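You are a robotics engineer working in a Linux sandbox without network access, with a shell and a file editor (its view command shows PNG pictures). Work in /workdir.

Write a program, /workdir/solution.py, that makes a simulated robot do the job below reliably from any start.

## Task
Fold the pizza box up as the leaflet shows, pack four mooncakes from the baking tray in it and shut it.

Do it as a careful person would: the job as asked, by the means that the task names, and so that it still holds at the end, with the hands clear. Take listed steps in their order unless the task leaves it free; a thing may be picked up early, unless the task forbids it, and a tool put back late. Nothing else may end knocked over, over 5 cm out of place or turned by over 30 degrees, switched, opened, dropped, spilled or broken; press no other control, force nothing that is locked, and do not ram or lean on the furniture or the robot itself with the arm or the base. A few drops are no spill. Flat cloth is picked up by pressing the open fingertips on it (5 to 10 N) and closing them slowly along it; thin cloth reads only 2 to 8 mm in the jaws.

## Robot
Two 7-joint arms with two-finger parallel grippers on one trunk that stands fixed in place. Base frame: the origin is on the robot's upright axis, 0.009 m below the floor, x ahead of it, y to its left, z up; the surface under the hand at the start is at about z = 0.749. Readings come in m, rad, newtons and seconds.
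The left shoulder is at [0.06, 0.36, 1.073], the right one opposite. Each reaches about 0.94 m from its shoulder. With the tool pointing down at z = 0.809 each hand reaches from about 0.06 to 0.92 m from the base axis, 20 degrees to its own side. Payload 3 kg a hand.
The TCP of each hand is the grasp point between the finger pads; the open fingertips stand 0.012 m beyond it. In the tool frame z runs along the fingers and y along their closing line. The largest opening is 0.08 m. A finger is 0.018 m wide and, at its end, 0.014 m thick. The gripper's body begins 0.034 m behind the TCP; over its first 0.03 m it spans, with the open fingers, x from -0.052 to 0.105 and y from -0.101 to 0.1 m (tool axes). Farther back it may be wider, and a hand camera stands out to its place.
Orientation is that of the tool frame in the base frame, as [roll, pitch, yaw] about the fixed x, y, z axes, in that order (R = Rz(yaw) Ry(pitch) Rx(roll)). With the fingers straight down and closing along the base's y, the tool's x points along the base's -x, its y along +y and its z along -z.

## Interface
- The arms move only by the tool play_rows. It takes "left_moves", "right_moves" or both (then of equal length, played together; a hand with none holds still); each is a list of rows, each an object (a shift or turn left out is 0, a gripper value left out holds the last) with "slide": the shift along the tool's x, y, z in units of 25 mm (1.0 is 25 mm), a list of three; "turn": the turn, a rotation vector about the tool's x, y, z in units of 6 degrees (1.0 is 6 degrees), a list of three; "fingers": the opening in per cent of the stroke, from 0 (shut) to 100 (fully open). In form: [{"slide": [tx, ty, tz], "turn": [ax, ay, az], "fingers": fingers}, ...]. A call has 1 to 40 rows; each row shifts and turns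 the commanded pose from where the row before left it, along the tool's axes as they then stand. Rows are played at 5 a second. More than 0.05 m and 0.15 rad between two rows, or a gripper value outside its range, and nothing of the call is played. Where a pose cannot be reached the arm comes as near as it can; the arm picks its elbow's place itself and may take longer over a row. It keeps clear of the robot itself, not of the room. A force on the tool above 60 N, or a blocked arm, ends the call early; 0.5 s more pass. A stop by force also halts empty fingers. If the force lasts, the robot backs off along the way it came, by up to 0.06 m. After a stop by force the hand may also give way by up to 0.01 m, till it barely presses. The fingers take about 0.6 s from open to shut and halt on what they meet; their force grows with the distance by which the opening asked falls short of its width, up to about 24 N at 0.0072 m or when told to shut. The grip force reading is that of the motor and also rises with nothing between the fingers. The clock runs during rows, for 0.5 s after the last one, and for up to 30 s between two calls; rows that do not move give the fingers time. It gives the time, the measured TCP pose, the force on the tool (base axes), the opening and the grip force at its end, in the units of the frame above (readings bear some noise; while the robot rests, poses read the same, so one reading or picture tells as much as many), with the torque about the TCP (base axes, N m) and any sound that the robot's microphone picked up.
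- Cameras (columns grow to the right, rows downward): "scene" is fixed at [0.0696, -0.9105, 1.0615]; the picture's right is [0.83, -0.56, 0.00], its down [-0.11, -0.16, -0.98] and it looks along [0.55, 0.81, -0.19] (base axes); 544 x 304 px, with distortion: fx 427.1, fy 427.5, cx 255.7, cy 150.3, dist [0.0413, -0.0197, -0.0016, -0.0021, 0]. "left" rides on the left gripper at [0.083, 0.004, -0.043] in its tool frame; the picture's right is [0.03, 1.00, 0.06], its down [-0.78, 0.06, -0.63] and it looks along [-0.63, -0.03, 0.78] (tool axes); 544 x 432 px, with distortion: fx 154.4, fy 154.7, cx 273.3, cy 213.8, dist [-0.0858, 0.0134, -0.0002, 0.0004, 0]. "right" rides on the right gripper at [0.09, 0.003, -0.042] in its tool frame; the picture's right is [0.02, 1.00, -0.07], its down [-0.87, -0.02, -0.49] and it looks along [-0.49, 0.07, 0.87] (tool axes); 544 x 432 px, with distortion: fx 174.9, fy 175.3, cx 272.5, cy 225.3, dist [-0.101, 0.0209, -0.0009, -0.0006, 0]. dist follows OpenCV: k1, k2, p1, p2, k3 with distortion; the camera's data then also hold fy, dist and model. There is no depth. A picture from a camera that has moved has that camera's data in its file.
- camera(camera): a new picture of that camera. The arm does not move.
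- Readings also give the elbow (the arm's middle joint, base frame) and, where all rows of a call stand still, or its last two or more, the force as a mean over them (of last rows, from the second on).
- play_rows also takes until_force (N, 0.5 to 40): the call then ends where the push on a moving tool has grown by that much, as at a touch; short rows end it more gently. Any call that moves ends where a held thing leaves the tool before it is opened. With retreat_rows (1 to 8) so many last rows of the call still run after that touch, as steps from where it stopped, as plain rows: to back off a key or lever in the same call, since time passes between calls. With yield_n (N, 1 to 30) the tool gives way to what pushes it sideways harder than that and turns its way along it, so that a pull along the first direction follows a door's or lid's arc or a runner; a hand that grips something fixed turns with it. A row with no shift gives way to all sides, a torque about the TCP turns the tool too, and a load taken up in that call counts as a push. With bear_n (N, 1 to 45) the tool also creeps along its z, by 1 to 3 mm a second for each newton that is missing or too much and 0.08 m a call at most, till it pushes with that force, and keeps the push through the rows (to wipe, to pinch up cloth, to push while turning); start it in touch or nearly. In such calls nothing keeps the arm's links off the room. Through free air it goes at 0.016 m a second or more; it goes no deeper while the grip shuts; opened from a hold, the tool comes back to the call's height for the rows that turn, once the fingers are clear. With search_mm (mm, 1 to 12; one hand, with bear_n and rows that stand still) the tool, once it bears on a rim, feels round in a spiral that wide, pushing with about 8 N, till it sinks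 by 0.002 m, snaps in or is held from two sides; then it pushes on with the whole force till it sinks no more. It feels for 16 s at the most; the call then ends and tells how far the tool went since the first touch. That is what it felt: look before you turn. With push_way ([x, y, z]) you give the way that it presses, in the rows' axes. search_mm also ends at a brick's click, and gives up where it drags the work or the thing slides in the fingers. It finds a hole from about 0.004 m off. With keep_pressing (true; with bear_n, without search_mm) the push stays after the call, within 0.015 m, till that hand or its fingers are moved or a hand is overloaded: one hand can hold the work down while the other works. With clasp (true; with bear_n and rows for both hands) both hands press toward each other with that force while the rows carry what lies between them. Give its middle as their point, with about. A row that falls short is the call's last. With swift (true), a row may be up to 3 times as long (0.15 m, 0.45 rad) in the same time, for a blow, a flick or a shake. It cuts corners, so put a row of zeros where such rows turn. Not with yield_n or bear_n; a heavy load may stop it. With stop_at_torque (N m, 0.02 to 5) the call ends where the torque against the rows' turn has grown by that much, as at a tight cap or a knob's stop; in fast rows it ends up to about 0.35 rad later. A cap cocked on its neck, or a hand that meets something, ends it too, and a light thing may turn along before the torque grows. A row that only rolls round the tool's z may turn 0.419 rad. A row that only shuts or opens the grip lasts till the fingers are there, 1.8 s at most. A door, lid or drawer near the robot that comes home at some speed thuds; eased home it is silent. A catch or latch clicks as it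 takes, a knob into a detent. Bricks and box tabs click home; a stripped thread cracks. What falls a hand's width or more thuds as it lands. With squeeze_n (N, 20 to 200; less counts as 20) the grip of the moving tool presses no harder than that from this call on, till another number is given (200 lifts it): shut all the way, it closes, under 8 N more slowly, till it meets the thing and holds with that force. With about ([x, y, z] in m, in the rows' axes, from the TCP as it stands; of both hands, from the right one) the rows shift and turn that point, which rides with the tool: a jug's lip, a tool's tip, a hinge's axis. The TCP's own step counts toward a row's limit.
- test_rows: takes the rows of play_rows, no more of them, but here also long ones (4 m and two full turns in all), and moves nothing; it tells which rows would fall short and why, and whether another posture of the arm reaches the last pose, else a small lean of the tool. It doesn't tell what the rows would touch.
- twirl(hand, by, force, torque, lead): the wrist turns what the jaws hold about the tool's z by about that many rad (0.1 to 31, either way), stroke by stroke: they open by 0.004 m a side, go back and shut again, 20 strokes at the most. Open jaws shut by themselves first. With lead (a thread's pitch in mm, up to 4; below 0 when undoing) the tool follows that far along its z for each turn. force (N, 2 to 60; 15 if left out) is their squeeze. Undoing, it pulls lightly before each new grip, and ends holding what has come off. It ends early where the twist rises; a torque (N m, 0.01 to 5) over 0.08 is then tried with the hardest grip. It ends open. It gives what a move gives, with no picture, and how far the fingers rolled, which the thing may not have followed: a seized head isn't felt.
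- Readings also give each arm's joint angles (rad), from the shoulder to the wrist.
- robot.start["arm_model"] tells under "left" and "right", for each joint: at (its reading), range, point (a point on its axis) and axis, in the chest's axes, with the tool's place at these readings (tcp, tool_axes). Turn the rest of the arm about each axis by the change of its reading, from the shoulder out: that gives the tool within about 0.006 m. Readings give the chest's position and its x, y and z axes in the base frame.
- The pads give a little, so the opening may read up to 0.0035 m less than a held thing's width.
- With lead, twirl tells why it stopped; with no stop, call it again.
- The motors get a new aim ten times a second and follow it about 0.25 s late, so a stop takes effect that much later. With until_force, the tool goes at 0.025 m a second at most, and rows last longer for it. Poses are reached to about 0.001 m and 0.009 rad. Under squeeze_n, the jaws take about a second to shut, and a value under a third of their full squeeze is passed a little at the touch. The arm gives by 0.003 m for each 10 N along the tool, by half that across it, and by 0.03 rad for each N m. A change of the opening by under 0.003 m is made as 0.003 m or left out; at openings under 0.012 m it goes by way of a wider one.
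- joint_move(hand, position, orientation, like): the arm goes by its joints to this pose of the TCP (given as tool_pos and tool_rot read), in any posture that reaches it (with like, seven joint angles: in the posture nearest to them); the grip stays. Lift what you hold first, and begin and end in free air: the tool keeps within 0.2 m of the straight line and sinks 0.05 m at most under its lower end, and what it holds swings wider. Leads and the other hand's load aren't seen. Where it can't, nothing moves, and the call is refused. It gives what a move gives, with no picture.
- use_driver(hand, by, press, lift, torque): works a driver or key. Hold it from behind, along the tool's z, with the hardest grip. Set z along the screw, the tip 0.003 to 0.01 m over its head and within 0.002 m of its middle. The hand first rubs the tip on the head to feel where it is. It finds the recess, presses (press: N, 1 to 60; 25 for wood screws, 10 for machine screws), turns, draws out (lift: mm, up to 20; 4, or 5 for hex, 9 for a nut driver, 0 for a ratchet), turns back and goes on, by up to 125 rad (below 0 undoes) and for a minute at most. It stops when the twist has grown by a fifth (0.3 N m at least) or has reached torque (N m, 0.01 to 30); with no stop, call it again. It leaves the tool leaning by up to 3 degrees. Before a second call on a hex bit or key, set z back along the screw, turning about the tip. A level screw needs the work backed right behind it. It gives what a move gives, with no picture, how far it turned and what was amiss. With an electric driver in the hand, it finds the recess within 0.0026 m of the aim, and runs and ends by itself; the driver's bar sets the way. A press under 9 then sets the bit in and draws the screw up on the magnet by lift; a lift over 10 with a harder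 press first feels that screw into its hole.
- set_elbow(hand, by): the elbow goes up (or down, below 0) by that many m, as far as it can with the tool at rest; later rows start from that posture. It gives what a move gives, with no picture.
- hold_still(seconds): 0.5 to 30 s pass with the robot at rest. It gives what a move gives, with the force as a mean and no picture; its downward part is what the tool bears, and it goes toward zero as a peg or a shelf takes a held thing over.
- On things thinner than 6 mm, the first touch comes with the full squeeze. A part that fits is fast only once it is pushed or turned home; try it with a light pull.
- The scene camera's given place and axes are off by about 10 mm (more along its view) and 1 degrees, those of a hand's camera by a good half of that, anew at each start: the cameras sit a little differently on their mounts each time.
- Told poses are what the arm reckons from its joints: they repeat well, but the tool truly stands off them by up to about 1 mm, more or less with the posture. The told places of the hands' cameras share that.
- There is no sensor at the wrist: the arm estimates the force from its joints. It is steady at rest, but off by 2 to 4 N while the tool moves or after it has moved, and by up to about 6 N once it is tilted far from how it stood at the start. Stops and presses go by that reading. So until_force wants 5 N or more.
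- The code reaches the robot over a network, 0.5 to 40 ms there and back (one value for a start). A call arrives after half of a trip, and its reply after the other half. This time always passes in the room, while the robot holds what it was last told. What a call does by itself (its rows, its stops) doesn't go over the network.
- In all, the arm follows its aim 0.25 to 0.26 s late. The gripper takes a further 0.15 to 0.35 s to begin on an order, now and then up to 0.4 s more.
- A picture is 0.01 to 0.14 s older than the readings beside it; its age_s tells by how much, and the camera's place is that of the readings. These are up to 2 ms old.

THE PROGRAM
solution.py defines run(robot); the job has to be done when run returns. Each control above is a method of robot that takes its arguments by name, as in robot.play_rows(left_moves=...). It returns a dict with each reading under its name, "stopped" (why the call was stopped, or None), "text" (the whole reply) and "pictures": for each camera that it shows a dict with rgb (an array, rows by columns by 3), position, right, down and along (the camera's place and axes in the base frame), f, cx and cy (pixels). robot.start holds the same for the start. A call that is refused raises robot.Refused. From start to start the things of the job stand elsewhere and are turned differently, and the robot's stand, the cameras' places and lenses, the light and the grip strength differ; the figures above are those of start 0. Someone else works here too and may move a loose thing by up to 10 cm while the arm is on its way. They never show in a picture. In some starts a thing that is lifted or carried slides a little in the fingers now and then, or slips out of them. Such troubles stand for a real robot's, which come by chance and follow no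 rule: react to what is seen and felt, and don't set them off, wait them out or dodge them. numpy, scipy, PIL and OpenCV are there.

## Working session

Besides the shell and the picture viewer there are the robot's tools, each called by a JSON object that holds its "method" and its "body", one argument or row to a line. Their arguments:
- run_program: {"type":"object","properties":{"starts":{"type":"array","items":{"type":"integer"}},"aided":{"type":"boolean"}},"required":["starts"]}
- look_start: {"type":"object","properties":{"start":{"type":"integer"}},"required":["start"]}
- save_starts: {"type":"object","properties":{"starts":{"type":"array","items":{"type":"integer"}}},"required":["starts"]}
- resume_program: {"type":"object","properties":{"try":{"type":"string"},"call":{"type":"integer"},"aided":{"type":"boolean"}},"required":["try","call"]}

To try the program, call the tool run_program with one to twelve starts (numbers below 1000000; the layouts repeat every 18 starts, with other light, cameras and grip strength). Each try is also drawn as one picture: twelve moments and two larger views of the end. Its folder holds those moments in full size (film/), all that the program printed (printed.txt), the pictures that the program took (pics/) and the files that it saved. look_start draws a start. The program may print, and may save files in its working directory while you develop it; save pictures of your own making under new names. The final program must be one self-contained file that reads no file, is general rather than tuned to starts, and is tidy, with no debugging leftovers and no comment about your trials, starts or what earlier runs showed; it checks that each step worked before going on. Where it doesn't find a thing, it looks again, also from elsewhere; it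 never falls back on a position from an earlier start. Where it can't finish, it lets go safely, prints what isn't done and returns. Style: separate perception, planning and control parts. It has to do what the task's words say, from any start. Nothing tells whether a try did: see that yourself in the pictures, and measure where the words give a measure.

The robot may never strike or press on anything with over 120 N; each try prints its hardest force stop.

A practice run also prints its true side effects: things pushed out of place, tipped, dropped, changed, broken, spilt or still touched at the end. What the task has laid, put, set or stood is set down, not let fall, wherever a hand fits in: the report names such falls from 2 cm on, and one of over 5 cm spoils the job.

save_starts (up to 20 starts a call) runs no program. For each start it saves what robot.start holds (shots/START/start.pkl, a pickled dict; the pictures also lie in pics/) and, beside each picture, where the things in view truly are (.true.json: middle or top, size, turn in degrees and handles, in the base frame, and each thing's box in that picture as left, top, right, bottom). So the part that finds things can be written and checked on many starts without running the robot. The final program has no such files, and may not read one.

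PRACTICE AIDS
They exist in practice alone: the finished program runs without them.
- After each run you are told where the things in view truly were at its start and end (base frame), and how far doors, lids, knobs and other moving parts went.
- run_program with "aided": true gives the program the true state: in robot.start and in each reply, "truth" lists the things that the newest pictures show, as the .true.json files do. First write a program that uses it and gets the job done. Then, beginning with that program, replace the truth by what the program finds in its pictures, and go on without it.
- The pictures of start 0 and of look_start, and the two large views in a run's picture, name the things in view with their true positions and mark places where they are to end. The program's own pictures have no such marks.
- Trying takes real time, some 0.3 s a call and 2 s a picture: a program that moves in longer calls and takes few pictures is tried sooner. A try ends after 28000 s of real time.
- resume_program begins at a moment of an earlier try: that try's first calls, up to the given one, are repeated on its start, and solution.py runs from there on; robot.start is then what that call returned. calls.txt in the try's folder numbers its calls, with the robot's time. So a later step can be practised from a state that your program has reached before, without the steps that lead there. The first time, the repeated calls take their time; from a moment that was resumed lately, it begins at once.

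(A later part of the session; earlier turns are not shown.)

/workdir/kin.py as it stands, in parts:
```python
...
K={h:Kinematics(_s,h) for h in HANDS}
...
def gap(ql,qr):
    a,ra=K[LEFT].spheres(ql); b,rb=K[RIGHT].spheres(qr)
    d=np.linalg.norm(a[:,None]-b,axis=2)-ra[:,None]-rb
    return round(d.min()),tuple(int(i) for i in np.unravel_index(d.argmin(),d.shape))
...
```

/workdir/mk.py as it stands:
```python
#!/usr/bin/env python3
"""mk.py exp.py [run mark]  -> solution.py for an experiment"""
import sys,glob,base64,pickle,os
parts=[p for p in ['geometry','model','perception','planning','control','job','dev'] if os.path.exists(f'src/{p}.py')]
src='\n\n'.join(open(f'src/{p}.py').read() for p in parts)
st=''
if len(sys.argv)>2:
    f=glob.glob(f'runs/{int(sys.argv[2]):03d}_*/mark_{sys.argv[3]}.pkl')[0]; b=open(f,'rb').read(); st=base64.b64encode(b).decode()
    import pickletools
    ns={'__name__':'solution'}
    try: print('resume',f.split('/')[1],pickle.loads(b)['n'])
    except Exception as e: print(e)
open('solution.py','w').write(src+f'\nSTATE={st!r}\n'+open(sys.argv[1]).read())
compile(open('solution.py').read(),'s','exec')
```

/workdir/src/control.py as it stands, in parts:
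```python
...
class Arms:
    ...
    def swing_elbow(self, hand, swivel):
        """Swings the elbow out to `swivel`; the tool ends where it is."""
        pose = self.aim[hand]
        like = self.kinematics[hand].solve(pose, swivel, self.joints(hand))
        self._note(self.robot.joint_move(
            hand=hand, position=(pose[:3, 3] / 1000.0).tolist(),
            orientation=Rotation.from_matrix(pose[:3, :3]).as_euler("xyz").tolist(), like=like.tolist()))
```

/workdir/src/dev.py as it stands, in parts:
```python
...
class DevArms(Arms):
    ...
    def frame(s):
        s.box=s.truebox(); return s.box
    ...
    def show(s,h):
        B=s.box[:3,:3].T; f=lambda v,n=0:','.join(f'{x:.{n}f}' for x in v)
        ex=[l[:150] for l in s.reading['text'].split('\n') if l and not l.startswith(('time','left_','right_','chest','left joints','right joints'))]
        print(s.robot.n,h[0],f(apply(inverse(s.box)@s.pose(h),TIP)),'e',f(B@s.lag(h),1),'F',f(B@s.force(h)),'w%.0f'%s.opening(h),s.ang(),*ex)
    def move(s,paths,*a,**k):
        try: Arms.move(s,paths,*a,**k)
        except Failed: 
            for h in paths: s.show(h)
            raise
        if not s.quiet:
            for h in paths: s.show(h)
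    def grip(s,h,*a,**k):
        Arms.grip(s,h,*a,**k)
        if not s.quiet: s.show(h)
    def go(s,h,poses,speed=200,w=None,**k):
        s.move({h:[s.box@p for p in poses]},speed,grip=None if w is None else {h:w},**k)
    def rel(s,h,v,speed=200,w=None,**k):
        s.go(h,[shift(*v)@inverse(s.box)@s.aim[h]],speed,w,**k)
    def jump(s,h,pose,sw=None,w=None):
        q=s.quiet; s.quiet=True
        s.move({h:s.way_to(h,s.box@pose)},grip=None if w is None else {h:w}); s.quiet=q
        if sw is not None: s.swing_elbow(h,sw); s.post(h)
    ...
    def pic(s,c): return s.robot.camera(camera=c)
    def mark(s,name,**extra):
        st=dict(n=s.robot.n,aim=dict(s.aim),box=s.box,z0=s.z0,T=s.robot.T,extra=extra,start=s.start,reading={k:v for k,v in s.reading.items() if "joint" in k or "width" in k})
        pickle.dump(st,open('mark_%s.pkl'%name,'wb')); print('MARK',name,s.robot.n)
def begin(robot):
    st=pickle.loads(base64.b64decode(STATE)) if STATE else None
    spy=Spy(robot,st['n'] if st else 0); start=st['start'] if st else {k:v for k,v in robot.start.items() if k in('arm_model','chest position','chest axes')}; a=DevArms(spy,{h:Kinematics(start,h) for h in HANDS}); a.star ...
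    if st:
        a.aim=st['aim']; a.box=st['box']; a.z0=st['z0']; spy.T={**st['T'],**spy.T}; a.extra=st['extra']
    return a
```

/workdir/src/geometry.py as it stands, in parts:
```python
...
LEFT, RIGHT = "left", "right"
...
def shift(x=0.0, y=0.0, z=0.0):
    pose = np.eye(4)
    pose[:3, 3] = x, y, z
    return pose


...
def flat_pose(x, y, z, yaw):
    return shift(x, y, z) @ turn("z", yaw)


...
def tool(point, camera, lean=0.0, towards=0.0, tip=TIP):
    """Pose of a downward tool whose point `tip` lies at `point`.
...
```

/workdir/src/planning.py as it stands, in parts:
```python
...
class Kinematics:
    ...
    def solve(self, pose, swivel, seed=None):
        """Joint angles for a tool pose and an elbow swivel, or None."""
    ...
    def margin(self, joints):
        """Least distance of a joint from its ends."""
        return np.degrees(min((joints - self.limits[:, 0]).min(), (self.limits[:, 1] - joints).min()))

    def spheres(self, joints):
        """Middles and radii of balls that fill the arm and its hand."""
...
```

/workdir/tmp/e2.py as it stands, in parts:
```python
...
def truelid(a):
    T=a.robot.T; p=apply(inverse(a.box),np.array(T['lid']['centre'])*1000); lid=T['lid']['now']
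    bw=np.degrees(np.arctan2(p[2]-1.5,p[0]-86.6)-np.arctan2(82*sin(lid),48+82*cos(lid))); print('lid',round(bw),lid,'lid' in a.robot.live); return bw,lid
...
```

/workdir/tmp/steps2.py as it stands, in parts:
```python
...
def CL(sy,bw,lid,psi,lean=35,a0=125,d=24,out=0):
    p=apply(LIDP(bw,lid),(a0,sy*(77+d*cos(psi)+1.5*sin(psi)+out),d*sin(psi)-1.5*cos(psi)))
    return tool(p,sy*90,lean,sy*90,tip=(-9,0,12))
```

```bash
cd /workdir && cat src/dev.py && cat dry.py kin.py devlib.py
```

```text
import pickle, base64
np.set_printoptions(precision=1,suppress=True,linewidth=200)
NAMES={'left side':'LS','right side':'RS','left front ear':'LFE','right front ear':'RFE','front wall':'FW','wall top':'WT','inner wall':'IW','left back ear':'LBE','right back ear':'RBE','back wall':'BW','lid':'LID','left lid wing':'LW','right lid wing':'RW','lid flap':'FL'}
class Spy:
    def __init__(s,robot,n0=0):
        s._r=robot; s.cakes=[]; s.n=n0; s.T={}; s.live=set(); s.P=[]; s.start=robot.start; s.Refused=robot.Refused; s.last=robot.start; s._u(robot.start)
    def _u(s,r):
        if 'truth' in r:
            s.live=set(); s.cakes=[t for t in r['truth'] if t['name']=='mooncake']
            for t in r['truth']:
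                k=t['name'].replace('pizza box ',''); s.T[k]=t; s.live.add(k)
    def __getattr__(s,name):
        f=getattr(s._r,name)
        def g(**kw):
            s.n+=1; r=f(**kw); s._u(r)
            if name=='camera':
                r['state']=s.last; r['n']=s.n; s.P.append(r); pickle.dump(r,open('P%03d.pkl'%(len(s.P)-1),'wb'))
            elif 'left_tool_pos' in r: s.last=r
            return r
        return g
class DevArms(Arms):
    box=np.eye(4); z0=749.1; quiet=False; hide='LS RS LFE RFE FW WT IW'.split()
    def truebox(s):
        T=s.robot.T; c=np.array(T['pizza box']['centre'])*1000
        loc={'back wall':(86.6,0),'front wall':(-86.6,0),'left side':(0,81.6),'right side':(0,-81.6)}
        Rb=turn('z',T['pizza box']['yaw']+90)[:3,:3]
        est=[c]+[np.array(T[k]['pivot'])*1000-Rb@[*v,0] for k,v in loc.items() if k in s.robot.live]
        o=np.mean([e for e in est if np.linalg.norm(e-c)<2.5],0)
        return flat_pose(o[0],o[1],s.z0,T['pizza box']['yaw']+90)
    def frame(s):
        s.box=s.truebox(); return s.box
    def ang(s):
        T=s.robot.T
        if 'pizza box' not in T: return ''
        b=T['pizza box']; d=apply(inverse(s.box),np.array(b['centre'])*1000)
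        return '#%.0f,%.0f,%.0f y%.0f t%s '%(*d,wrap(b['yaw']+90-yaw_of(s.box)),b['tilt'])+' '.join(f"{v}{'' if k in s.robot.live else '~'}{T[k]['now']:.0f}" for k,v in NAMES.items() if k in T and abs(T[k]['now'])>1.5 and v not in s.hide)
    def show(s,h):
        B=s.box[:3,:3].T; f=lambda v,n=0:','.join(f'{x:.{n}f}' for x in v)
        ex=[l[:150] for l in s.reading['text'].split('\n') if l and not l.startswith(('time','left_','right_','chest','left joints','right joints'))]
        print(s.robot.n,h[0],f(apply(inverse(s.box)@s.pose(h),TIP)),'e',f(B@s.lag(h),1),'F',f(B@s.force(h)),'w%.0f'%s.opening(h),s.ang(),*ex)
    def move(s,paths,*a,**k):
        try: Arms.move(s,paths,*a,**k)
        except Failed: 
            for h in paths: s.show(h)
            raise
        if not s.quiet:
            for h in paths: s.show(h)
    def grip(s,h,*a,**k):
        Arms.grip(s,h,*a,**k)
        if not s.quiet: s.show(h)
    def go(s,h,poses,speed=200,w=None,**k):
        s.move({h:[s.box@p for p in poses]},speed,grip=None if w is None else {h:w},**k)
    def rel(s,h,v,speed=200,w=None,**k):
        s.go(h,[shift(*v)@inverse(s.box)@s.aim[h]],speed,w,**k)
    def jump(s,h,pose,sw=None,w=None):
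        q=s.quiet; s.quiet=True
        s.move({h:s.way_to(h,s.box@pose)},grip=None if w is None else {h:w}); s.quiet=q
        if sw is not None: s.swing_elbow(h,sw); s.post(h)
    def post(s,h):
        K=s.kinematics[h]; print(s.robot.n,h[0],'posture',np.round(s.joints(h),2).tolist(),'sw %.0f'%K.swivel(K.forward(s.joints(h))[1]),'lag',s.lag(h))
    def pic(s,c): return s.robot.camera(camera=c)
    def mark(s,name,**extra):
        st=dict(n=s.robot.n,aim=dict(s.aim),box=s.box,z0=s.z0,T=s.robot.T,extra=extra,start=s.start,reading={k:v for k,v in s.reading.items() if "joint" in k or "width" in k})
        pickle.dump(st,open('mark_%s.pkl'%name,'wb')); print('MARK',name,s.robot.n)
def begin(robot):
    st=pickle.loads(base64.b64decode(STATE)) if STATE else None
    spy=Spy(robot,st['n'] if st else 0); start=st['start'] if st else {k:v for k,v in robot.start.items() if k in('arm_model','chest position','chest axes')}; a=DevArms(spy,{h:Kinematics(start,h) for h in HANDS}); a.start=start
    if st:
        a.aim=st['aim']; a.box=st['box']; a.z0=st['z0']; spy.T={**st['T'],**spy.T}; a.extra=st['extra']
    return a
"""dry run of solution.py on a kinematic mock: prints arm clearance and joint margins per call"""
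import sys,os,base64,io,contextlib
from kin import *
import kin
class Mock:
    class Refused(Exception): pass
    def __init__(s,reading,n=0,z0=749.1,verbose=True):
        s.q={h:np.array(reading[h+'_joint angles']) for h in HANDS}; s.w={h:reading[h+'_gripper_width'] for h in HANDS}
        s.aim={h:K[h].forward(s.q[h])[0] for h in HANDS}; s.n=n; s.z0=z0; s.log=[]; s.verbose=verbose
        s.start={**kin._s,**s.reply()}
    def reply(s):
        r=dict(time=0,stopped=None,text='',pictures={})
        for h in HANDS:
            r[h+'_tool_pos']=s.aim[h][:3,3]/1000; r[h+'_tool_rot']=Rotation.from_matrix(s.aim[h][:3,:3]).as_euler('xyz')
            r[h+'_ft_force']=[0,0,0]; r[h+'_gripper_width']=s.w[h]; r[h+'_joint angles']=list(s.q[h]); r[h+'_finger_force']=0
        return r
    def play_rows(s,**kw):
        s.n+=1; hs=[h for h in HANDS if h+'_moves' in kw]; g=(999,); m=(999,); low=999; tr=999; err=0
        for i in range(len(kw[hs[0]+'_moves'])):
            for h in hs:
                row=kw[h+'_moves'][i]; d=shift(*np.multiply(row.get('slide',[0,0,0]),25)); d[:3,:3]=Rotation.from_rotvec(np.radians(np.multiply(row.get('turn',[0,0,0]),6))).as_matrix()
                s.aim[h]=s.aim[h]@d; s.q[h]=follow(K[h],s.q[h],s.aim[h])
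                err=max(err,np.linalg.norm(K[h].forward(s.q[h])[0][:3,3]-s.aim[h][:3,3]))
                if 'fingers' in row: s.w[h]=row['fingers']*0.0008
                mm=np.degrees(np.minimum(s.q[h]-K[h].limits[:,0],K[h].limits[:,1]-s.q[h])); m=min(m,(round(mm.min()),h[0]+str(mm.argmin()+1)))
                c,r=K[h].spheres(s.q[h]); tr=min(tr,(np.hypot(c[3:,0],c[3:,1])-r[3:]).min())
                low=min(low,apply(s.aim[h],[(0,100,-34),(0,-100,-34),(105,0,-34),(-52,0,-43)])[:,2].min()-s.z0)
            g=min(g,gap(s.q[LEFT],s.q[RIGHT]))
        s.log.append((s.n,g,m,low,tr,err))
        if s.verbose and (s.verbose>1 or g[0]<35 or m[0]<12 or low<8 or tr<100 or err>1): print(s.n,''.join(h[0] for h in hs),'gap',g,'margin',m,'low %.0f trunk %.0f err %.0f'%(low,tr,err),'sw',[round(K[h].swivel(K[h].forward(s.q[h])[1])) for h in HANDS],*([s.q[h] for h in hs] if s.verbose>2 else []),file=sys.stderr)
        return s.reply()
    def joint_move(s,hand,position,orientation,like): s.n+=1; s.q[hand]=np.array(like); return s.reply()
    def hold_still(s,**k): s.n+=1; return s.reply()
    def camera(s,**k): s.n+=1; return dict(pictures={})
if __name__=='__main__':
    ns={}; exec(open('/workdir/solution.py').read(),ns)
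    st=pickle.loads(base64.b64decode(ns['STATE'])) if ns['STATE'] else None
    m=Mock(st['reading'] if st else kin._s,st['n'] if st else 0,verbose=len(sys.argv))
    if st: m.aim=dict(st['aim'])
    os.makedirs('/tmp/dry',exist_ok=True); os.chdir('/tmp/dry')
    with contextlib.redirect_stdout(io.StringIO()): ns['run'](m)
    print('dry ok',m.n)
import pickle
exec(open('/workdir/src/geometry.py').read())
import os
if os.path.exists('/workdir/src/model.py'): exec(open('/workdir/src/model.py').read())
exec(open('/workdir/src/planning.py').read())
np.set_printoptions(precision=2,suppress=True,linewidth=200)
_s=pickle.load(open('/workdir/shots/0/start.pkl','rb'))
K={h:Kinematics(_s,h) for h in HANDS}
for _k in K.values(): _k.limits[3,1]=2.95
def gap(ql,qr):
    a,ra=K[LEFT].spheres(ql); b,rb=K[RIGHT].spheres(qr)
    d=np.linalg.norm(a[:,None]-b,axis=2)-ra[:,None]-rb
    return round(d.min()),tuple(int(i) for i in np.unravel_index(d.argmin(),d.shape))
def pair(pl,sl,pr,sr):
    ql=K[LEFT].solve(pl,sl); qr=K[RIGHT].solve(pr,sr)
    if ql is None or qr is None: return None
    return gap(ql,qr)[0],round(K[LEFT].margin(ql)),round(K[RIGHT].margin(qr))
def follow(k,q,pose,W=None):
    for _ in range(6):
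        now,points,axes=k.forward(q)
        miss=np.r_[(pose[:3,3]-now[:3,3])/1000,now[:3,:3]@np.radians(rotation_between(now,pose))]
        if np.abs(miss).max()<1e-5: break
        J=np.r_[np.cross(axes,now[:3,3]-points).T/1000,axes.T]
        q=q+J.T@np.linalg.solve(J@J.T+1e-6*np.eye(6),miss)
    return q
import pickle,numpy as np,cv2
from PIL import Image
def project(pic,P):
    P=np.asarray(P,float); d=P-np.asarray(pic['position'])
    x=d@np.asarray(pic['right']);y=d@np.asarray(pic['down']);z=d@np.asarray(pic['along'])
    z=np.maximum(z,1e-4)
    x=x/z;y=y/z;k1,k2,p1,p2,k3=pic['dist'];r2=x*x+y*y
    g=1+k1*r2+k2*r2**2+k3*r2**3
    xd=x*g+2*p1*x*y+p2*(r2+2*x*x);yd=y*g+p1*(r2+2*y*y)+2*p2*x*y
    return np.stack([pic['f']*xd+pic['cx'],pic['fy']*yd+pic['cy']],-1)
def rect(pic,o,ex,ey,xr,yr,res):
    X,Y=np.meshgrid(np.arange(xr[0],xr[1],res),np.arange(yr[1],yr[0],-res))
    P=np.asarray(o)+X[...,None]*ex+Y[...,None]*ey
    uv=project(pic,P).astype('float32')
    return cv2.remap(pic['rgb'],uv[...,0],uv[...,1],cv2.INTER_CUBIC)
def save(a,f,g=1.0): Image.fromarray(np.clip(a*g,0,255).astype('uint8')).save(f)
def sheet(run,idx=None,cols=3,g=1.8,out='tmp/a.png',scale=1,crop=None):
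    import glob
    P=pickle.load(open(glob.glob(f'runs/{run:03d}_*/P.pkl')[0],'rb'))
    ims=[]
    for i,p in enumerate(P):
        if idx is not None and i not in idx: continue
        (c,pic),=p['pictures'].items(); a=pic['rgb']
        if c!='scene': a=a[::-1,::-1]
        b=np.zeros((432,544,3),'uint8'); b[:a.shape[0]]=np.clip(a*g,0,255)
        if crop: b=b[crop[1]:crop[3],crop[0]:crop[2]].copy()
        if scale!=1: b=cv2.resize(b,None,fx=scale,fy=scale,interpolation=cv2.INTER_CUBIC if scale>1 else cv2.INTER_AREA)
        cv2.putText(b,str(i)+' '+str(p.get('tag','')),(5,15),0,0.5,(255,255,0)); ims.append(b)
    while len(ims)%cols: ims.append(ims[0]*0)
    save(np.vstack([np.hstack(ims[i:i+cols]) for i in range(0,len(ims),cols)]),out)
    return P
def load(run):
    import glob
    return [pickle.load(open(f,'rb')) for f in sorted(glob.glob(f'runs/{run:03d}_*/P[0-9]*.pkl'))]
def sheet(run,idx=None,cols=3,g=1.8,out='tmp/a.png',scale=1,crop=None):
    P=load(run); ims=[]
    for i,p in enumerate(P):
        if idx is not None and i not in idx: continue
        (c,pic),=p['pictures'].items(); a=pic['rgb']
        if c!='scene': a=a[::-1,::-1]
        b=np.zeros((432,544,3),'uint8'); b[:a.shape[0]]=np.clip(a*g,0,255)
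        if crop: b=b[crop[1]:crop[3],crop[0]:crop[2]].copy()
        if scale!=1: b=cv2.resize(b,None,fx=scale,fy=scale,interpolation=cv2.INTER_CUBIC if scale>1 else cv2.INTER_AREA)
        cv2.putText(b,str(i),(5,15),0,0.5,(255,255,0)); ims.append(b)
    while len(ims)%cols: ims.append(ims[0]*0)
    save(np.vstack([np.hstack(ims[i:i+cols]) for i in range(0,len(ims),cols)]),out)
    return P
```

```bash
cd /workdir && cat tmp/steps.py tmp/steps2.py tmp/e2.py
```

```text
def ear(sx,sy,th,ph,s=38,r=22):
    u=np.array([0,sy*cos(th),sin(th)]); n=np.array([0,-sy*sin(th),cos(th)]); e=np.array([sx,0,0])
    p=np.array([sx*83.2,sy*81.6,1.5])+r*u+s*(cos(ph)*e+sin(ph)*n)
    m=-sin(ph)*e+cos(ph)*n
    m2=m[:2]/np.linalg.norm(m[:2]); off=1.5+9*abs(m2[0])+14*abs(m2[1])
    return (p[0]-off*m2[0],p[1]-off*m2[1],p[2]-4)
def HOLD(ang=90,z=0): return shift(0,81.6,1.5+z)@turn('x',ang-90)@shift(0,-81.6,-1.5)@tool((53,81.6,16),0,20,0)
def sides(a):
    S=lambda y,z:tool((50,y,z),0,tip=(0,-30,12))
    a.go(RIGHT,[S(135,2)]+[S(81.6+48*cos(t)+1.5*sin(t),max(2,48*sin(t)-8)) for t in (10,15,25,35,45,55,65,75,80)],50)
    a.grip(RIGHT,24)
    a.go(RIGHT,[HOLD(90,23),HOLD()],60)
    a.grip(RIGHT,0)
    a.grip(LEFT,50)
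    a.go(RIGHT,[HOLD(90,-2)],40)
    O=lambda y,z,lean=0:tool((-20,y,z),180,10,180,tip=(0,14,12))
    a.rel(LEFT,(0,-25,8),100)
    a.rel(LEFT,(0,-10,35),100)
    a.go(LEFT,[O(-140,65)],w=0)
    a.go(LEFT,[O(-135,12)])
    Q=lambda t,r=36:O(-81.6-r*cos(t)-1.5*sin(t),1.5+r*sin(t)-1.5*cos(t))
    a.go(LEFT,[O(-122,16),O(-105,32),Q(90),Q(110),Q(125),Q(140,38),Q(155,40),Q(170,42)],60); a.show(LEFT)
    a.robot.hold_still(seconds=4)
    a.go(LEFT,[Q(140),Q(125),Q(100),O(-110,35)],80); a.show(LEFT)
def ears(a):
    a.go(LEFT,[tool((-120,-130,25),180,10,180)])
    a.go(LEFT,[tool(ear(-1,-1,75,ph),180,10,180) for ph in range(-15,106,15)],60); a.show(LEFT)
    a.go(LEFT,[tool(ear(-1,-1,75,ph),180,10,180) for ph in range(90,20,-20)],100)
    a.rel(LEFT,(0,0,60))
    a.go(LEFT,[tool((-120,110,80),180,15,180),tool((-120,110,22),180,15,180)])
    a.go(LEFT,[tool(ear(-1,1,90,ph),180,15,180) for ph in range(0,106,15)],60)
    a.go(LEFT,[tool(ear(-1,1,90,ph),180,15,180) for ph in range(90,20,-20)],100)
    a.rel(LEFT,(0,0,60)); a.pic('left'); a.show(LEFT)
def wall(a):
    a.box=a.box@shift(x=60)
    def lifted(h): return shift(0,81.6,h)@turn('x',np.degrees(np.arcsin(0.9*h/163)))@shift(0,-81.6,0)
    Y=40
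    F=lambda x,z:tool((x,Y,z),-90,35,180,tip=(0,25,12))
    def G(fw,ab):
        m=0.5*fw+0.5*ab
        return tool((-86.6-48*cos(fw)-6.9*cos(m)-26*cos(ab),Y,1.5+48*sin(fw)+6.9*sin(m)+26*sin(ab)),-90,90-ab,180,tip=(0,0,0))
    a.go(RIGHT,[shift(-60,0,0)@HOLD(80,10),HOLD(68,47)],60)
    a.jump(LEFT,lifted(47)@F(-205,60),w=50)
    a.go(LEFT,[lifted(47)@F(-205,-14)])
    a.pic('left')
    a.go(LEFT,[lifted(47)@F(-180,-14),lifted(47)@F(-177,0),lifted(47)@G(12,55)],40); a.show(LEFT)
    a.grip(LEFT,0); a.show(LEFT)
    a.move({LEFT:[a.box@lifted(47*(1-t))@G(12+28*t,55+7*t) for t in (.25,.5,.75,1)],RIGHT:[a.box@HOLD(68,47-49*t) for t in (.25,.5,.75,1)]},40); a.show(LEFT)
    a.go(LEFT,[G(40+50*t,62+38*t) for t in (.25,.5,.75,1)],40); a.show(LEFT)
    a.go(RIGHT,[HOLD(90,-2)],40)
    a.go(LEFT,[G(45+47*t,60+35*t) for t in (.75,.5,.25,0)],60)
    a.grip(LEFT,44)
    a.go(LEFT,[G(45,60)@shift(z=-45)],100); a.pic('left'); a.show(LEFT)
def FRONT(t=0,z=0): return shift(-88,0,z)@turn('y',-t)@shift(88,0,0)@tool((-83,10,13),-90,0,180)
def back_ear(a,sy,w=17):
    def at(ph,z=28,s=32):
        off=1.5+9*abs(sin(ph))+7*abs(cos(ph))
        return tool((83.2+s*cos(ph)+off*sin(ph),sy*(81.6-s*sin(ph)+off*cos(ph)),z),0,25,0,tip=(0,sy*27,12))
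    S=lambda x,w,z=28:tool((x,sy*(83.1-w/2),z),0,25,0)
    a.go(RIGHT,[at(-25,65),at(-25)],w=40)
    a.go(RIGHT,[at(ph) for ph in range(-15,91,15)]+[S(60,32)],80); a.show(RIGHT)
    a.go(RIGHT,[S(60,w)],15,w=w); a.grip(RIGHT,w); a.show(RIGHT)
    a.go(RIGHT,[S(60,32)],15,w=40)
    a.go(RIGHT,[S(95,32),S(95,32,65)],100); a.show(RIGHT)
def LIDP(bw,lid,t=0): return shift(-88,0,0)@turn('y',-t)@shift(88+86.6,0,1.5)@turn('y',-bw)@shift(48,0,0)@turn('y',-lid)
def WING(sy,psi,miss=0,a0=134,d=27,g=40,back=0):
    # hand on the wing's front corner, in the lid's frame
    return shift(a0+back,sy*77,0)@turn('x',sy*psi)@shift(0,sy*d,0)@turn('x',sy*(miss-90))@tool((0,0,0),0,90-g,0,tip=(0,0,0))
def FLAP(psi,miss=0,y=0,d=26,back=0):
    return shift(163.9,y,0)@turn('y',-psi)@tool((d,0,0),-90,90-miss,0,tip=(0,0,back))
def truelid(a):
    T=a.robot.T; p=apply(inverse(a.box),np.array(T['lid']['centre'])*1000); lid=T['lid']['now']
    bw=np.degrees(np.arctan2(p[2]-1.5,p[0]-86.6)-np.arctan2(82*sin(lid),48+82*cos(lid))); print('lid',round(bw),lid,'lid' in a.robot.live); return bw,lid
def swing(a,to):
    b=a.box; a.move({LEFT:[b@FRONT(2,3),to@FRONT(2,3),to@FRONT(0,-2)]},80); a.box=to
def CL(sy,bw,lid,psi,lean=35,a0=125,d=24,out=0):
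    p=apply(LIDP(bw,lid),(a0,sy*(77+d*cos(psi)+1.5*sin(psi)+out),d*sin(psi)-1.5*cos(psi)))
    return tool(p,sy*90,lean,sy*90,tip=(-9,0,12))
def FRONT(t=0,z=0): return shift(-88,0,z)@turn('y',-t)@shift(88,0,0)@tool((-83,10,13),-90,0,180)
def back_ear(a,sy,w=17):
    def at(ph,z=28,s=32):
        off=1.5+9*abs(sin(ph))+7*abs(cos(ph))
        return tool((83.2+s*cos(ph)+off*sin(ph),sy*(81.6-s*sin(ph)+off*cos(ph)),z),0,25,0,tip=(0,sy*27,12))
    S=lambda x,w,z=28:tool((x,sy*(83.1-w/2),z),0,25,0)
    a.go(RIGHT,[at(-25,65),at(-25)],w=40)
    a.go(RIGHT,[at(ph) for ph in range(-15,91,15)]+[S(60,32)],80); a.show(RIGHT)
    a.go(RIGHT,[S(60,w)],15,w=w); a.grip(RIGHT,w); a.show(RIGHT)
    a.go(RIGHT,[S(60,32)],15,w=40)
    a.go(RIGHT,[S(95,32),S(95,32,65)],100); a.show(RIGHT)
def LIDP(bw,lid,t=0): return shift(-88,0,0)@turn('y',-t)@shift(88+86.6,0,1.5)@turn('y',-bw)@shift(48,0,0)@turn('y',-lid)
def WING(sy,psi,miss=0,a0=134,d=27,g=40,back=0):
    # hand on the wing's front corner, in the lid's frame
    return shift(a0+back,sy*77,0)@turn('x',sy*psi)@shift(0,sy*d,0)@turn('x',sy*(miss-90))@tool((0,0,0),0,90-g,0,tip=(0,0,0))
def FLAP(psi,miss=0,y=0,d=26,back=0):
    return shift(163.9,y,0)@turn('y',-psi)@tool((d,0,0),-90,90-miss,0,tip=(0,0,back))
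def truelid(a):
    T=a.robot.T; p=apply(inverse(a.box),np.array(T['lid']['centre'])*1000); lid=T['lid']['now']
    bw=np.degrees(np.arctan2(p[2]-1.5,p[0]-86.6)-np.arctan2(82*sin(lid),48+82*cos(lid))); print('lid',round(bw),lid,'lid' in a.robot.live); return bw,lid
def swing(a,to):
    b=a.box; a.move({LEFT:[b@FRONT(2,3),to@FRONT(2,3),to@FRONT(0,-2)]},80); a.box=to
def CL(sy,bw,lid,psi,lean=35,a0=125,d=24,out=0):
    p=apply(LIDP(bw,lid),(a0,sy*(77+d*cos(psi)+1.5*sin(psi)+out),d*sin(psi)-1.5*cos(psi)))
    return tool(p,sy*90,lean,sy*90,tip=(-9,0,12))
def both(a,specs,speed=60,**k):
    a.move({h:[a.box@CL(sy,*s,**k) for s in specs] for h,sy in ((LEFT,-1),(RIGHT,1))},speed)
def run(robot):
    a=begin(robot); a.quiet=True
    a.go(LEFT,[tool((-83,0,70),-90)],w=24); a.go(LEFT,[tool((-83,0,60),-90)]); a.go(LEFT,[tool((-83,0,13),-90)],60); a.grip(LEFT,0)
    b=a.box; to=flat_pose(520,-180,749.1,-130); F=tool((-83,0,14),-90)
    a.move({LEFT:[b@F,to@F]},60,20); a.box=to; a.grip(LEFT,24); a.rel(LEFT,(0,0,120)); a.show(LEFT)
    a.jump(LEFT,shift(z=70)@CL(-1,29,0,50,30,out=20),w=0); a.post(LEFT)
    a.jump(RIGHT,shift(z=70)@CL(1,29,0,50,30,out=20),w=0); a.post(RIGHT); a.pic('right'); a.pic('left'); a.frame()
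    both(a,[(29,0,50,30)],out=15); a.mark('beside'); a.pic('scene')
    both(a,[(29,0,p,30) for p in (50,65,80,95)],30); a.show(LEFT); a.show(RIGHT); a.pic('left'); a.pic('right'); a.mark('clasped')
    for bw,lid in ((40,1),(50,3),(60,4),(70,6),(80,8),(85,15),(86,30),(86,45),(86,60),(86,75)):
        both(a,[(bw,lid,95,35)]); a.show(LEFT); truelid(a)
        if lid in(8,45,75): a.pic('scene'); a.pic('left')
    a.mark('in')
```

```bash
cd /workdir && ls runs | tail -5 && ls runs/043_start0 runs/043_start0/film | head -60
```

```text
039_start0
040_start0
041_start0
042_start0
043_start0
runs/043_start0:
P000.pkl
P001.pkl
P002.pkl
P003.pkl
P004.pkl
P005.pkl
P006.pkl
P007.pkl
P008.pkl
P009.pkl
calls.txt
film
film.png
mark_packed.pkl
pics
printed.txt
solution.py

runs/043_start0/film:
00_262s.png
01_262s.png
02_277s.png
03_277s.png
04_292s.png
05_292s.png
06_308s.png
07_308s.png
08_327s.png
09_327s.png
10_332s.png
11_332s.png
```

View /workdir/tmp/scenes.png

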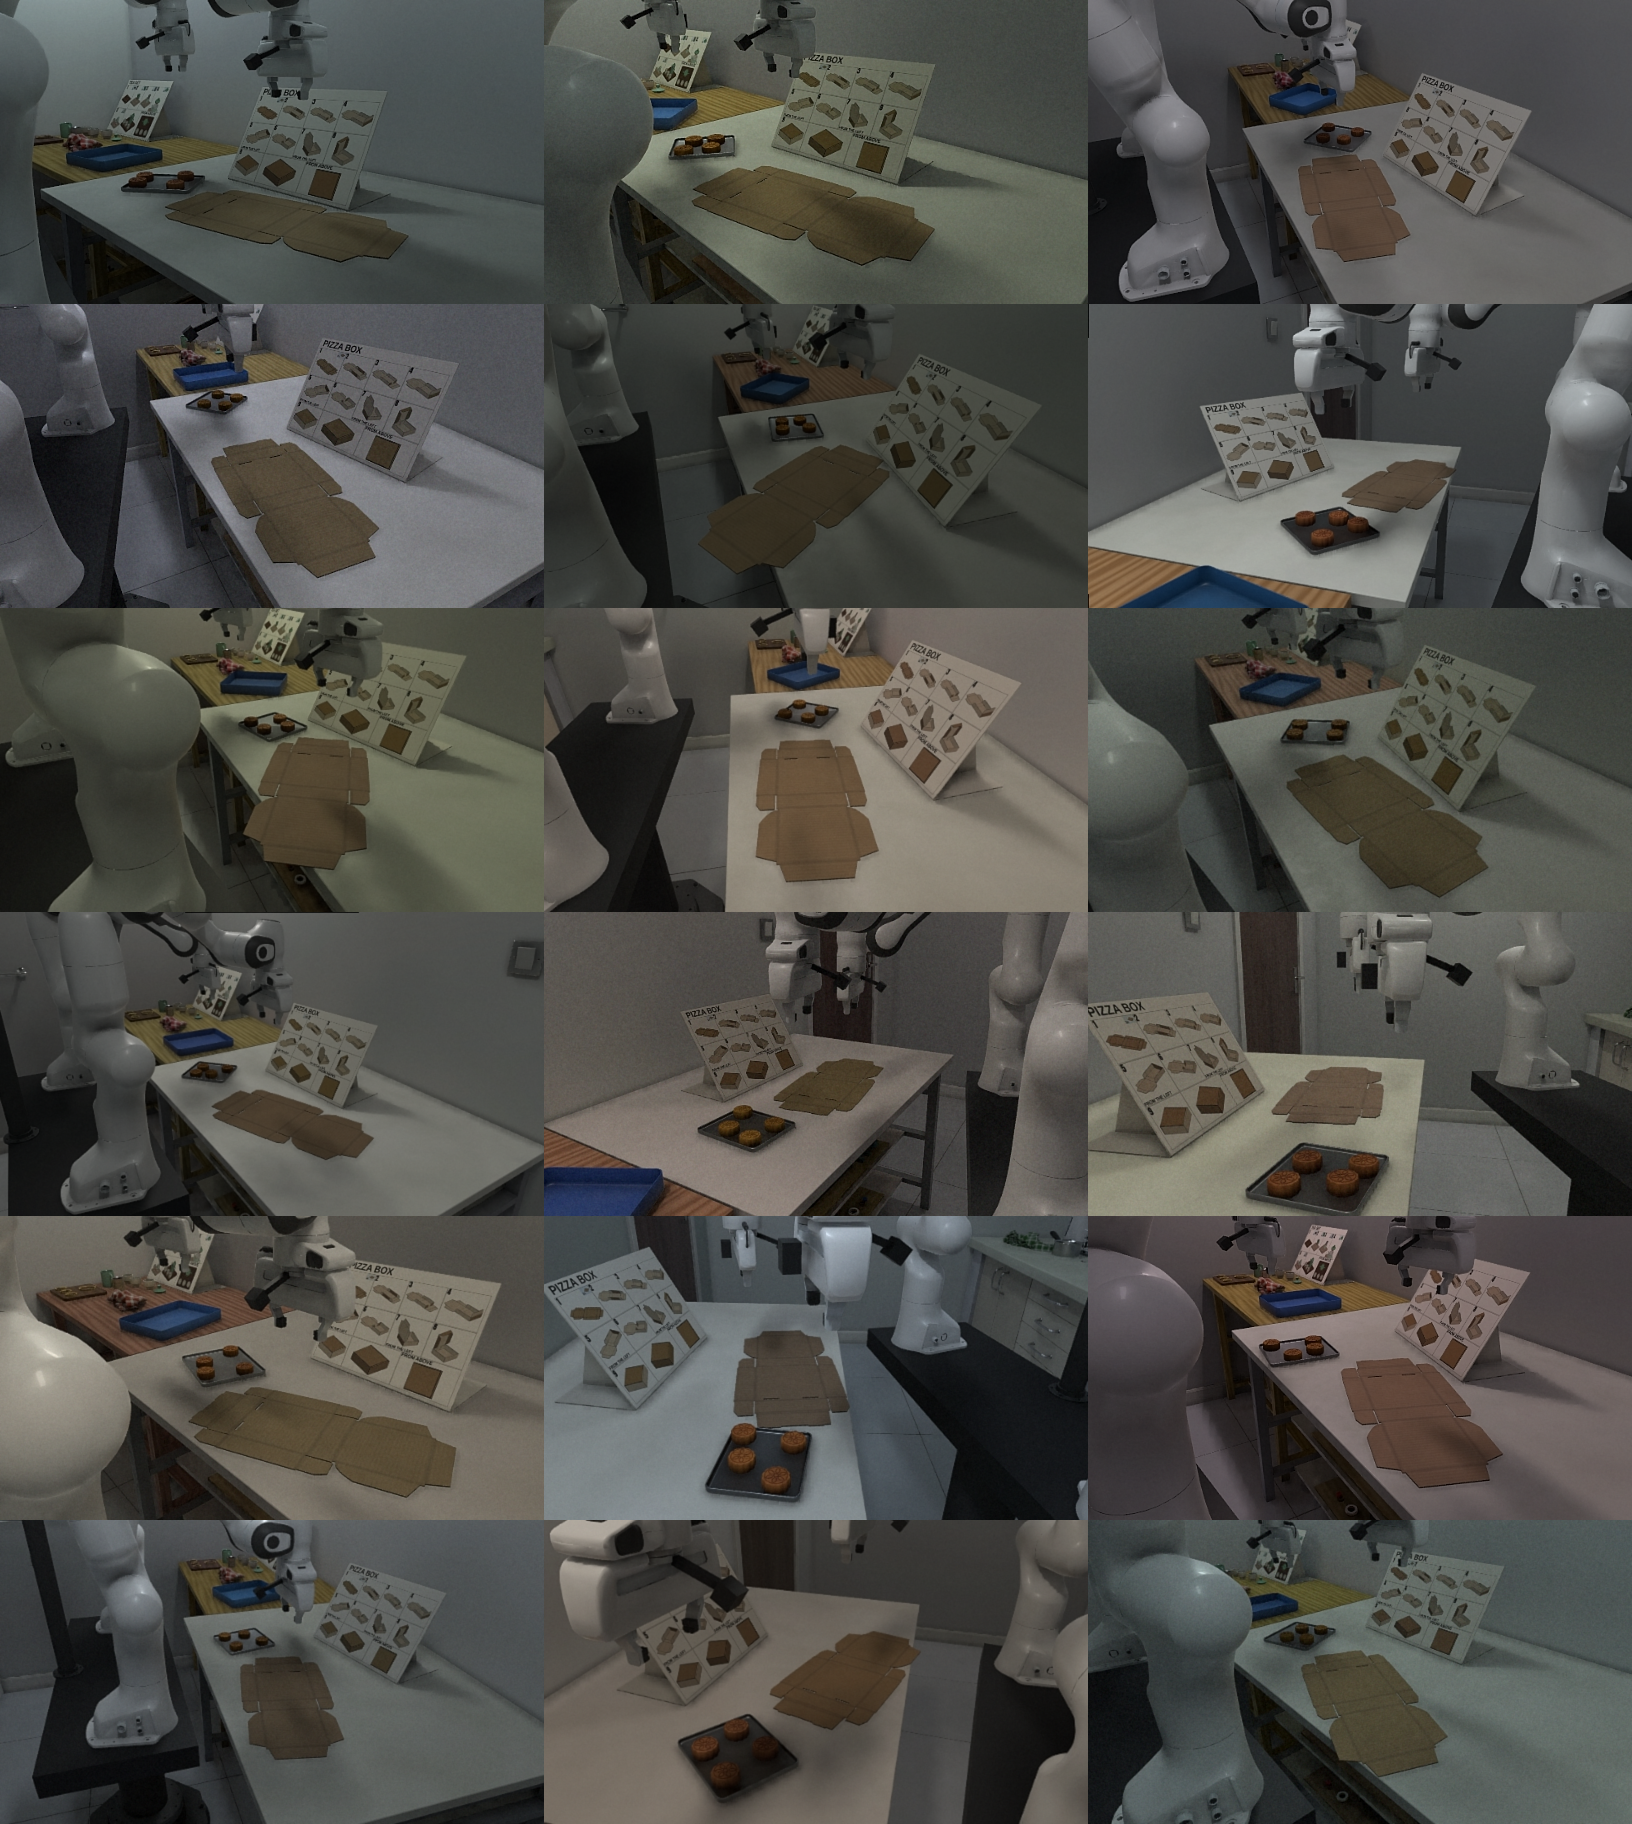

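View /workdir/runs/043_start0/film.png

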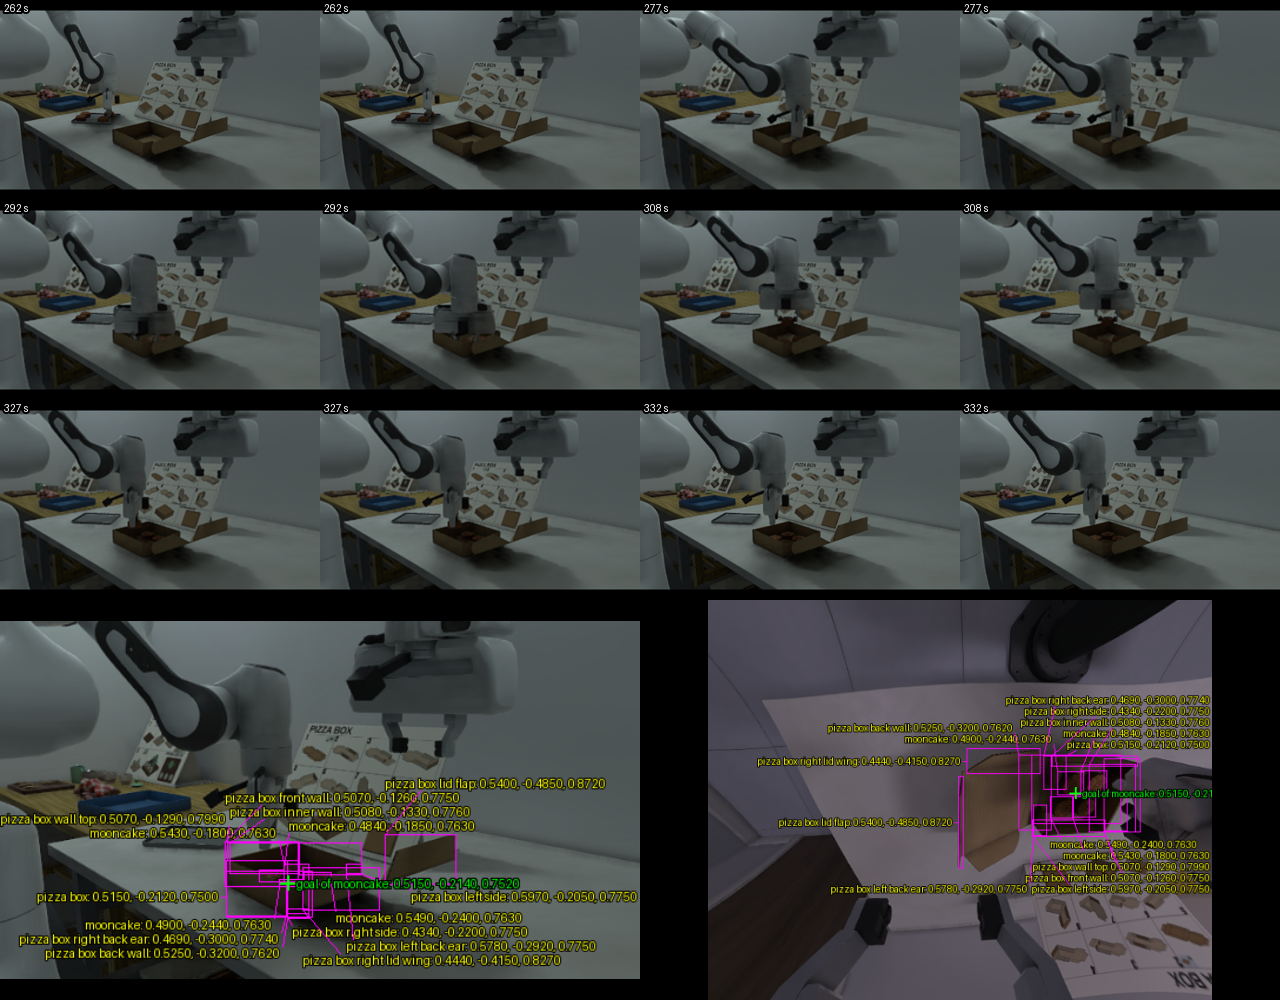

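```bash
cd /workdir && cat > tmp/q.py <<'E'
from kin import *
exec(open('tmp/steps2.py').read())
import itertools
specs=[(29,0,50,30,125,24,15),(29,0,95,30),(85,15,95,30),(86,75,95,30)]
def trunk(h,q):
    c,r=K[h].spheres(q); return (np.hypot(c[3:,0],c[3:,1])-r[3:]).min()
for x,y,az in itertools.product((480,550),(-60,-130,-200),(-115,-130,-150,-170)):
    B=flat_pose(x,y,749,az); out=[]
    for sl,sr in((5,20),(20,30),(35,40)):
        g=m=t=999
        for s in specs:
            ql=K[LEFT].solve(B@CL(-1,*s),sl); qr=K[RIGHT].solve(B@CL(1,*s),sr)
            if ql is None or qr is None: g=None;break
            g=min(g,gap(ql,qr)[0]); m=min(m,K[LEFT].margin(ql),K[RIGHT].margin(qr)); t=min(t,trunk(LEFT,ql))
        out.append(None if g is None else (g,round(m),round(t)))
    print(x,y,az,out)
E
PYTHONPATH=. python3 tmp/q.py
```

```text
Traceback (most recent call last):
  File "/workdir/tmp/q.py", line 1, in <module>
    from kin import *
  File "/workdir/kin.py", line 2, in <module>
    exec(open('/workdir/src/geometry.py').read())
    ~~~~^^^^^^^^^^^^^^^^^^^^^^^^^^^^^^^^^^^^^^^^^
  File "<string>", line 2, in <module>
ModuleNotFoundError: No module named 'cv2'
```

```bash
cd /workdir && echo $PYTHONPATH; cat > q <<'E'
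#!/bin/bash
cd /workdir && PYTHONPATH=$PYTHONPATH:/workdir python3 "$@"
E
chmod +x q; ./q tmp/q.py
```

```text
480 -60 -115 [(136, -6, 123), (136, 5, 144), (136, 9, 145)]
480 -60 -130 [(136, -16, 117), (136, 11, 117), (136, 13, 117)]
480 -60 -150 [(87, -6, 115), (136, -1, 115), (136, 0, 115)]
480 -60 -170 [(96, -14, 130), (128, -16, 99), (136, -14, 130)]
480 -130 -115 [(113, 4, 93), (125, 9, 148), (136, 14, 165)]
480 -130 -130 [(136, 6, 120), (136, 18, 139), (136, 18, 138)]
480 -130 -150 [(89, 0, 114), (136, 0, 114), (136, 1, 114)]
480 -130 -170 [(100, -16, 96), (136, -17, 122), (136, -16, 122)]
480 -200 -115 [(67, 14, 64), (76, 14, 112), (83, 16, 159)]
480 -200 -130 [(127, 23, 91), (136, 24, 146), (136, 24, 157)]
480 -200 -150 [(123, 4, 129), (136, 4, 141), (136, 5, 141)]
480 -200 -170 [None, (136, -15, 146), (136, -14, 146)]
550 -60 -115 [(136, 6, 137), (136, 15, 199), (136, 16, 201)]
550 -60 -130 [None, (136, 19, 181), (136, 21, 181)]
550 -60 -150 [(98, -4, 184), (136, 12, 184), (136, 12, 184)]
550 -60 -170 [(88, -2, 186), (136, -4, 139), (136, -2, 197)]
550 -130 -115 [(130, 17, 110), (136, 19, 168), (136, 22, 213)]
550 -130 -130 [(136, 28, 136), (136, 25, 193), (136, 25, 193)]
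550 -130 -150 [(116, 13, 173), (136, 13, 183), (136, 13, 183)]
550 -130 -170 [(90, -4, 157), (136, -5, 192), (136, -3, 192)]
550 -200 -115 [(89, 26, 84), (98, 24, 132), (105, 26, 177)]
550 -200 -130 [(136, 36, 108), (136, 33, 166), (136, 31, 205)]
550 -200 -150 [(136, 16, 146), (136, 16, 203), (136, 17, 203)]
550 -200 -170 [(116, -3, 134), (136, -3, 208), (136, -2, 208)]
```

```bash
cd /workdir && cat > tmp/x.py <<'E'
def both(a,specs,speed=60,**k):
    a.move({h:[a.box@CL(sy,*s,**k) for s in specs] for h,sy in ((LEFT,-1),(RIGHT,1))},speed)
def run(robot):
    a=begin(robot); a.quiet=True
    a.go(LEFT,[tool((-83,0,70),-90)],w=24); a.go(LEFT,[tool((-83,0,60),-90)]); a.go(LEFT,[tool((-83,0,13),-90)],60); a.grip(LEFT,0)
    b=a.box; to=flat_pose(530,-170,749.1,-125); F=tool((-83,0,14),-90)
    a.move({LEFT:[b@F,to@F]},60,20); a.box=to; a.grip(LEFT,24); a.rel(LEFT,(0,0,120)); a.show(LEFT)
    a.swing_elbow(LEFT,25); a.swing_elbow(RIGHT,30)
    a.jump(LEFT,shift(z=70)@CL(-1,29,0,50,30,out=20),25,w=0)
    a.jump(RIGHT,shift(z=70)@CL(1,29,0,50,30,out=20),30,w=0); a.pic('right'); a.pic('left')
    if 'truth' in a.reading: a.frame()
    both(a,[(29,0,50,30)],out=15); a.mark('beside'); a.pic('scene')
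    both(a,[(29,0,p,30) for p in (50,65,80,95)],30); a.show(LEFT); a.show(RIGHT); a.pic('left'); a.pic('right'); a.mark('clasped')
    for bw,lid in ((40,1),(50,3),(60,4),(70,6),(80,8),(85,15),(86,30),(86,45),(86,60),(86,75)):
        both(a,[(bw,lid,95,30)]); a.pic('scene'); a.show(LEFT); truelid(a)
        if lid in(8,45,75): a.pic('left')
    a.mark('in')
E
cat tmp/steps2.py tmp/x.py > tmp/e2.py; ./mk.py tmp/e2.py 43 packed && python3 dry.py
```

```text
resume 043_start0 252
dry ok 295
```

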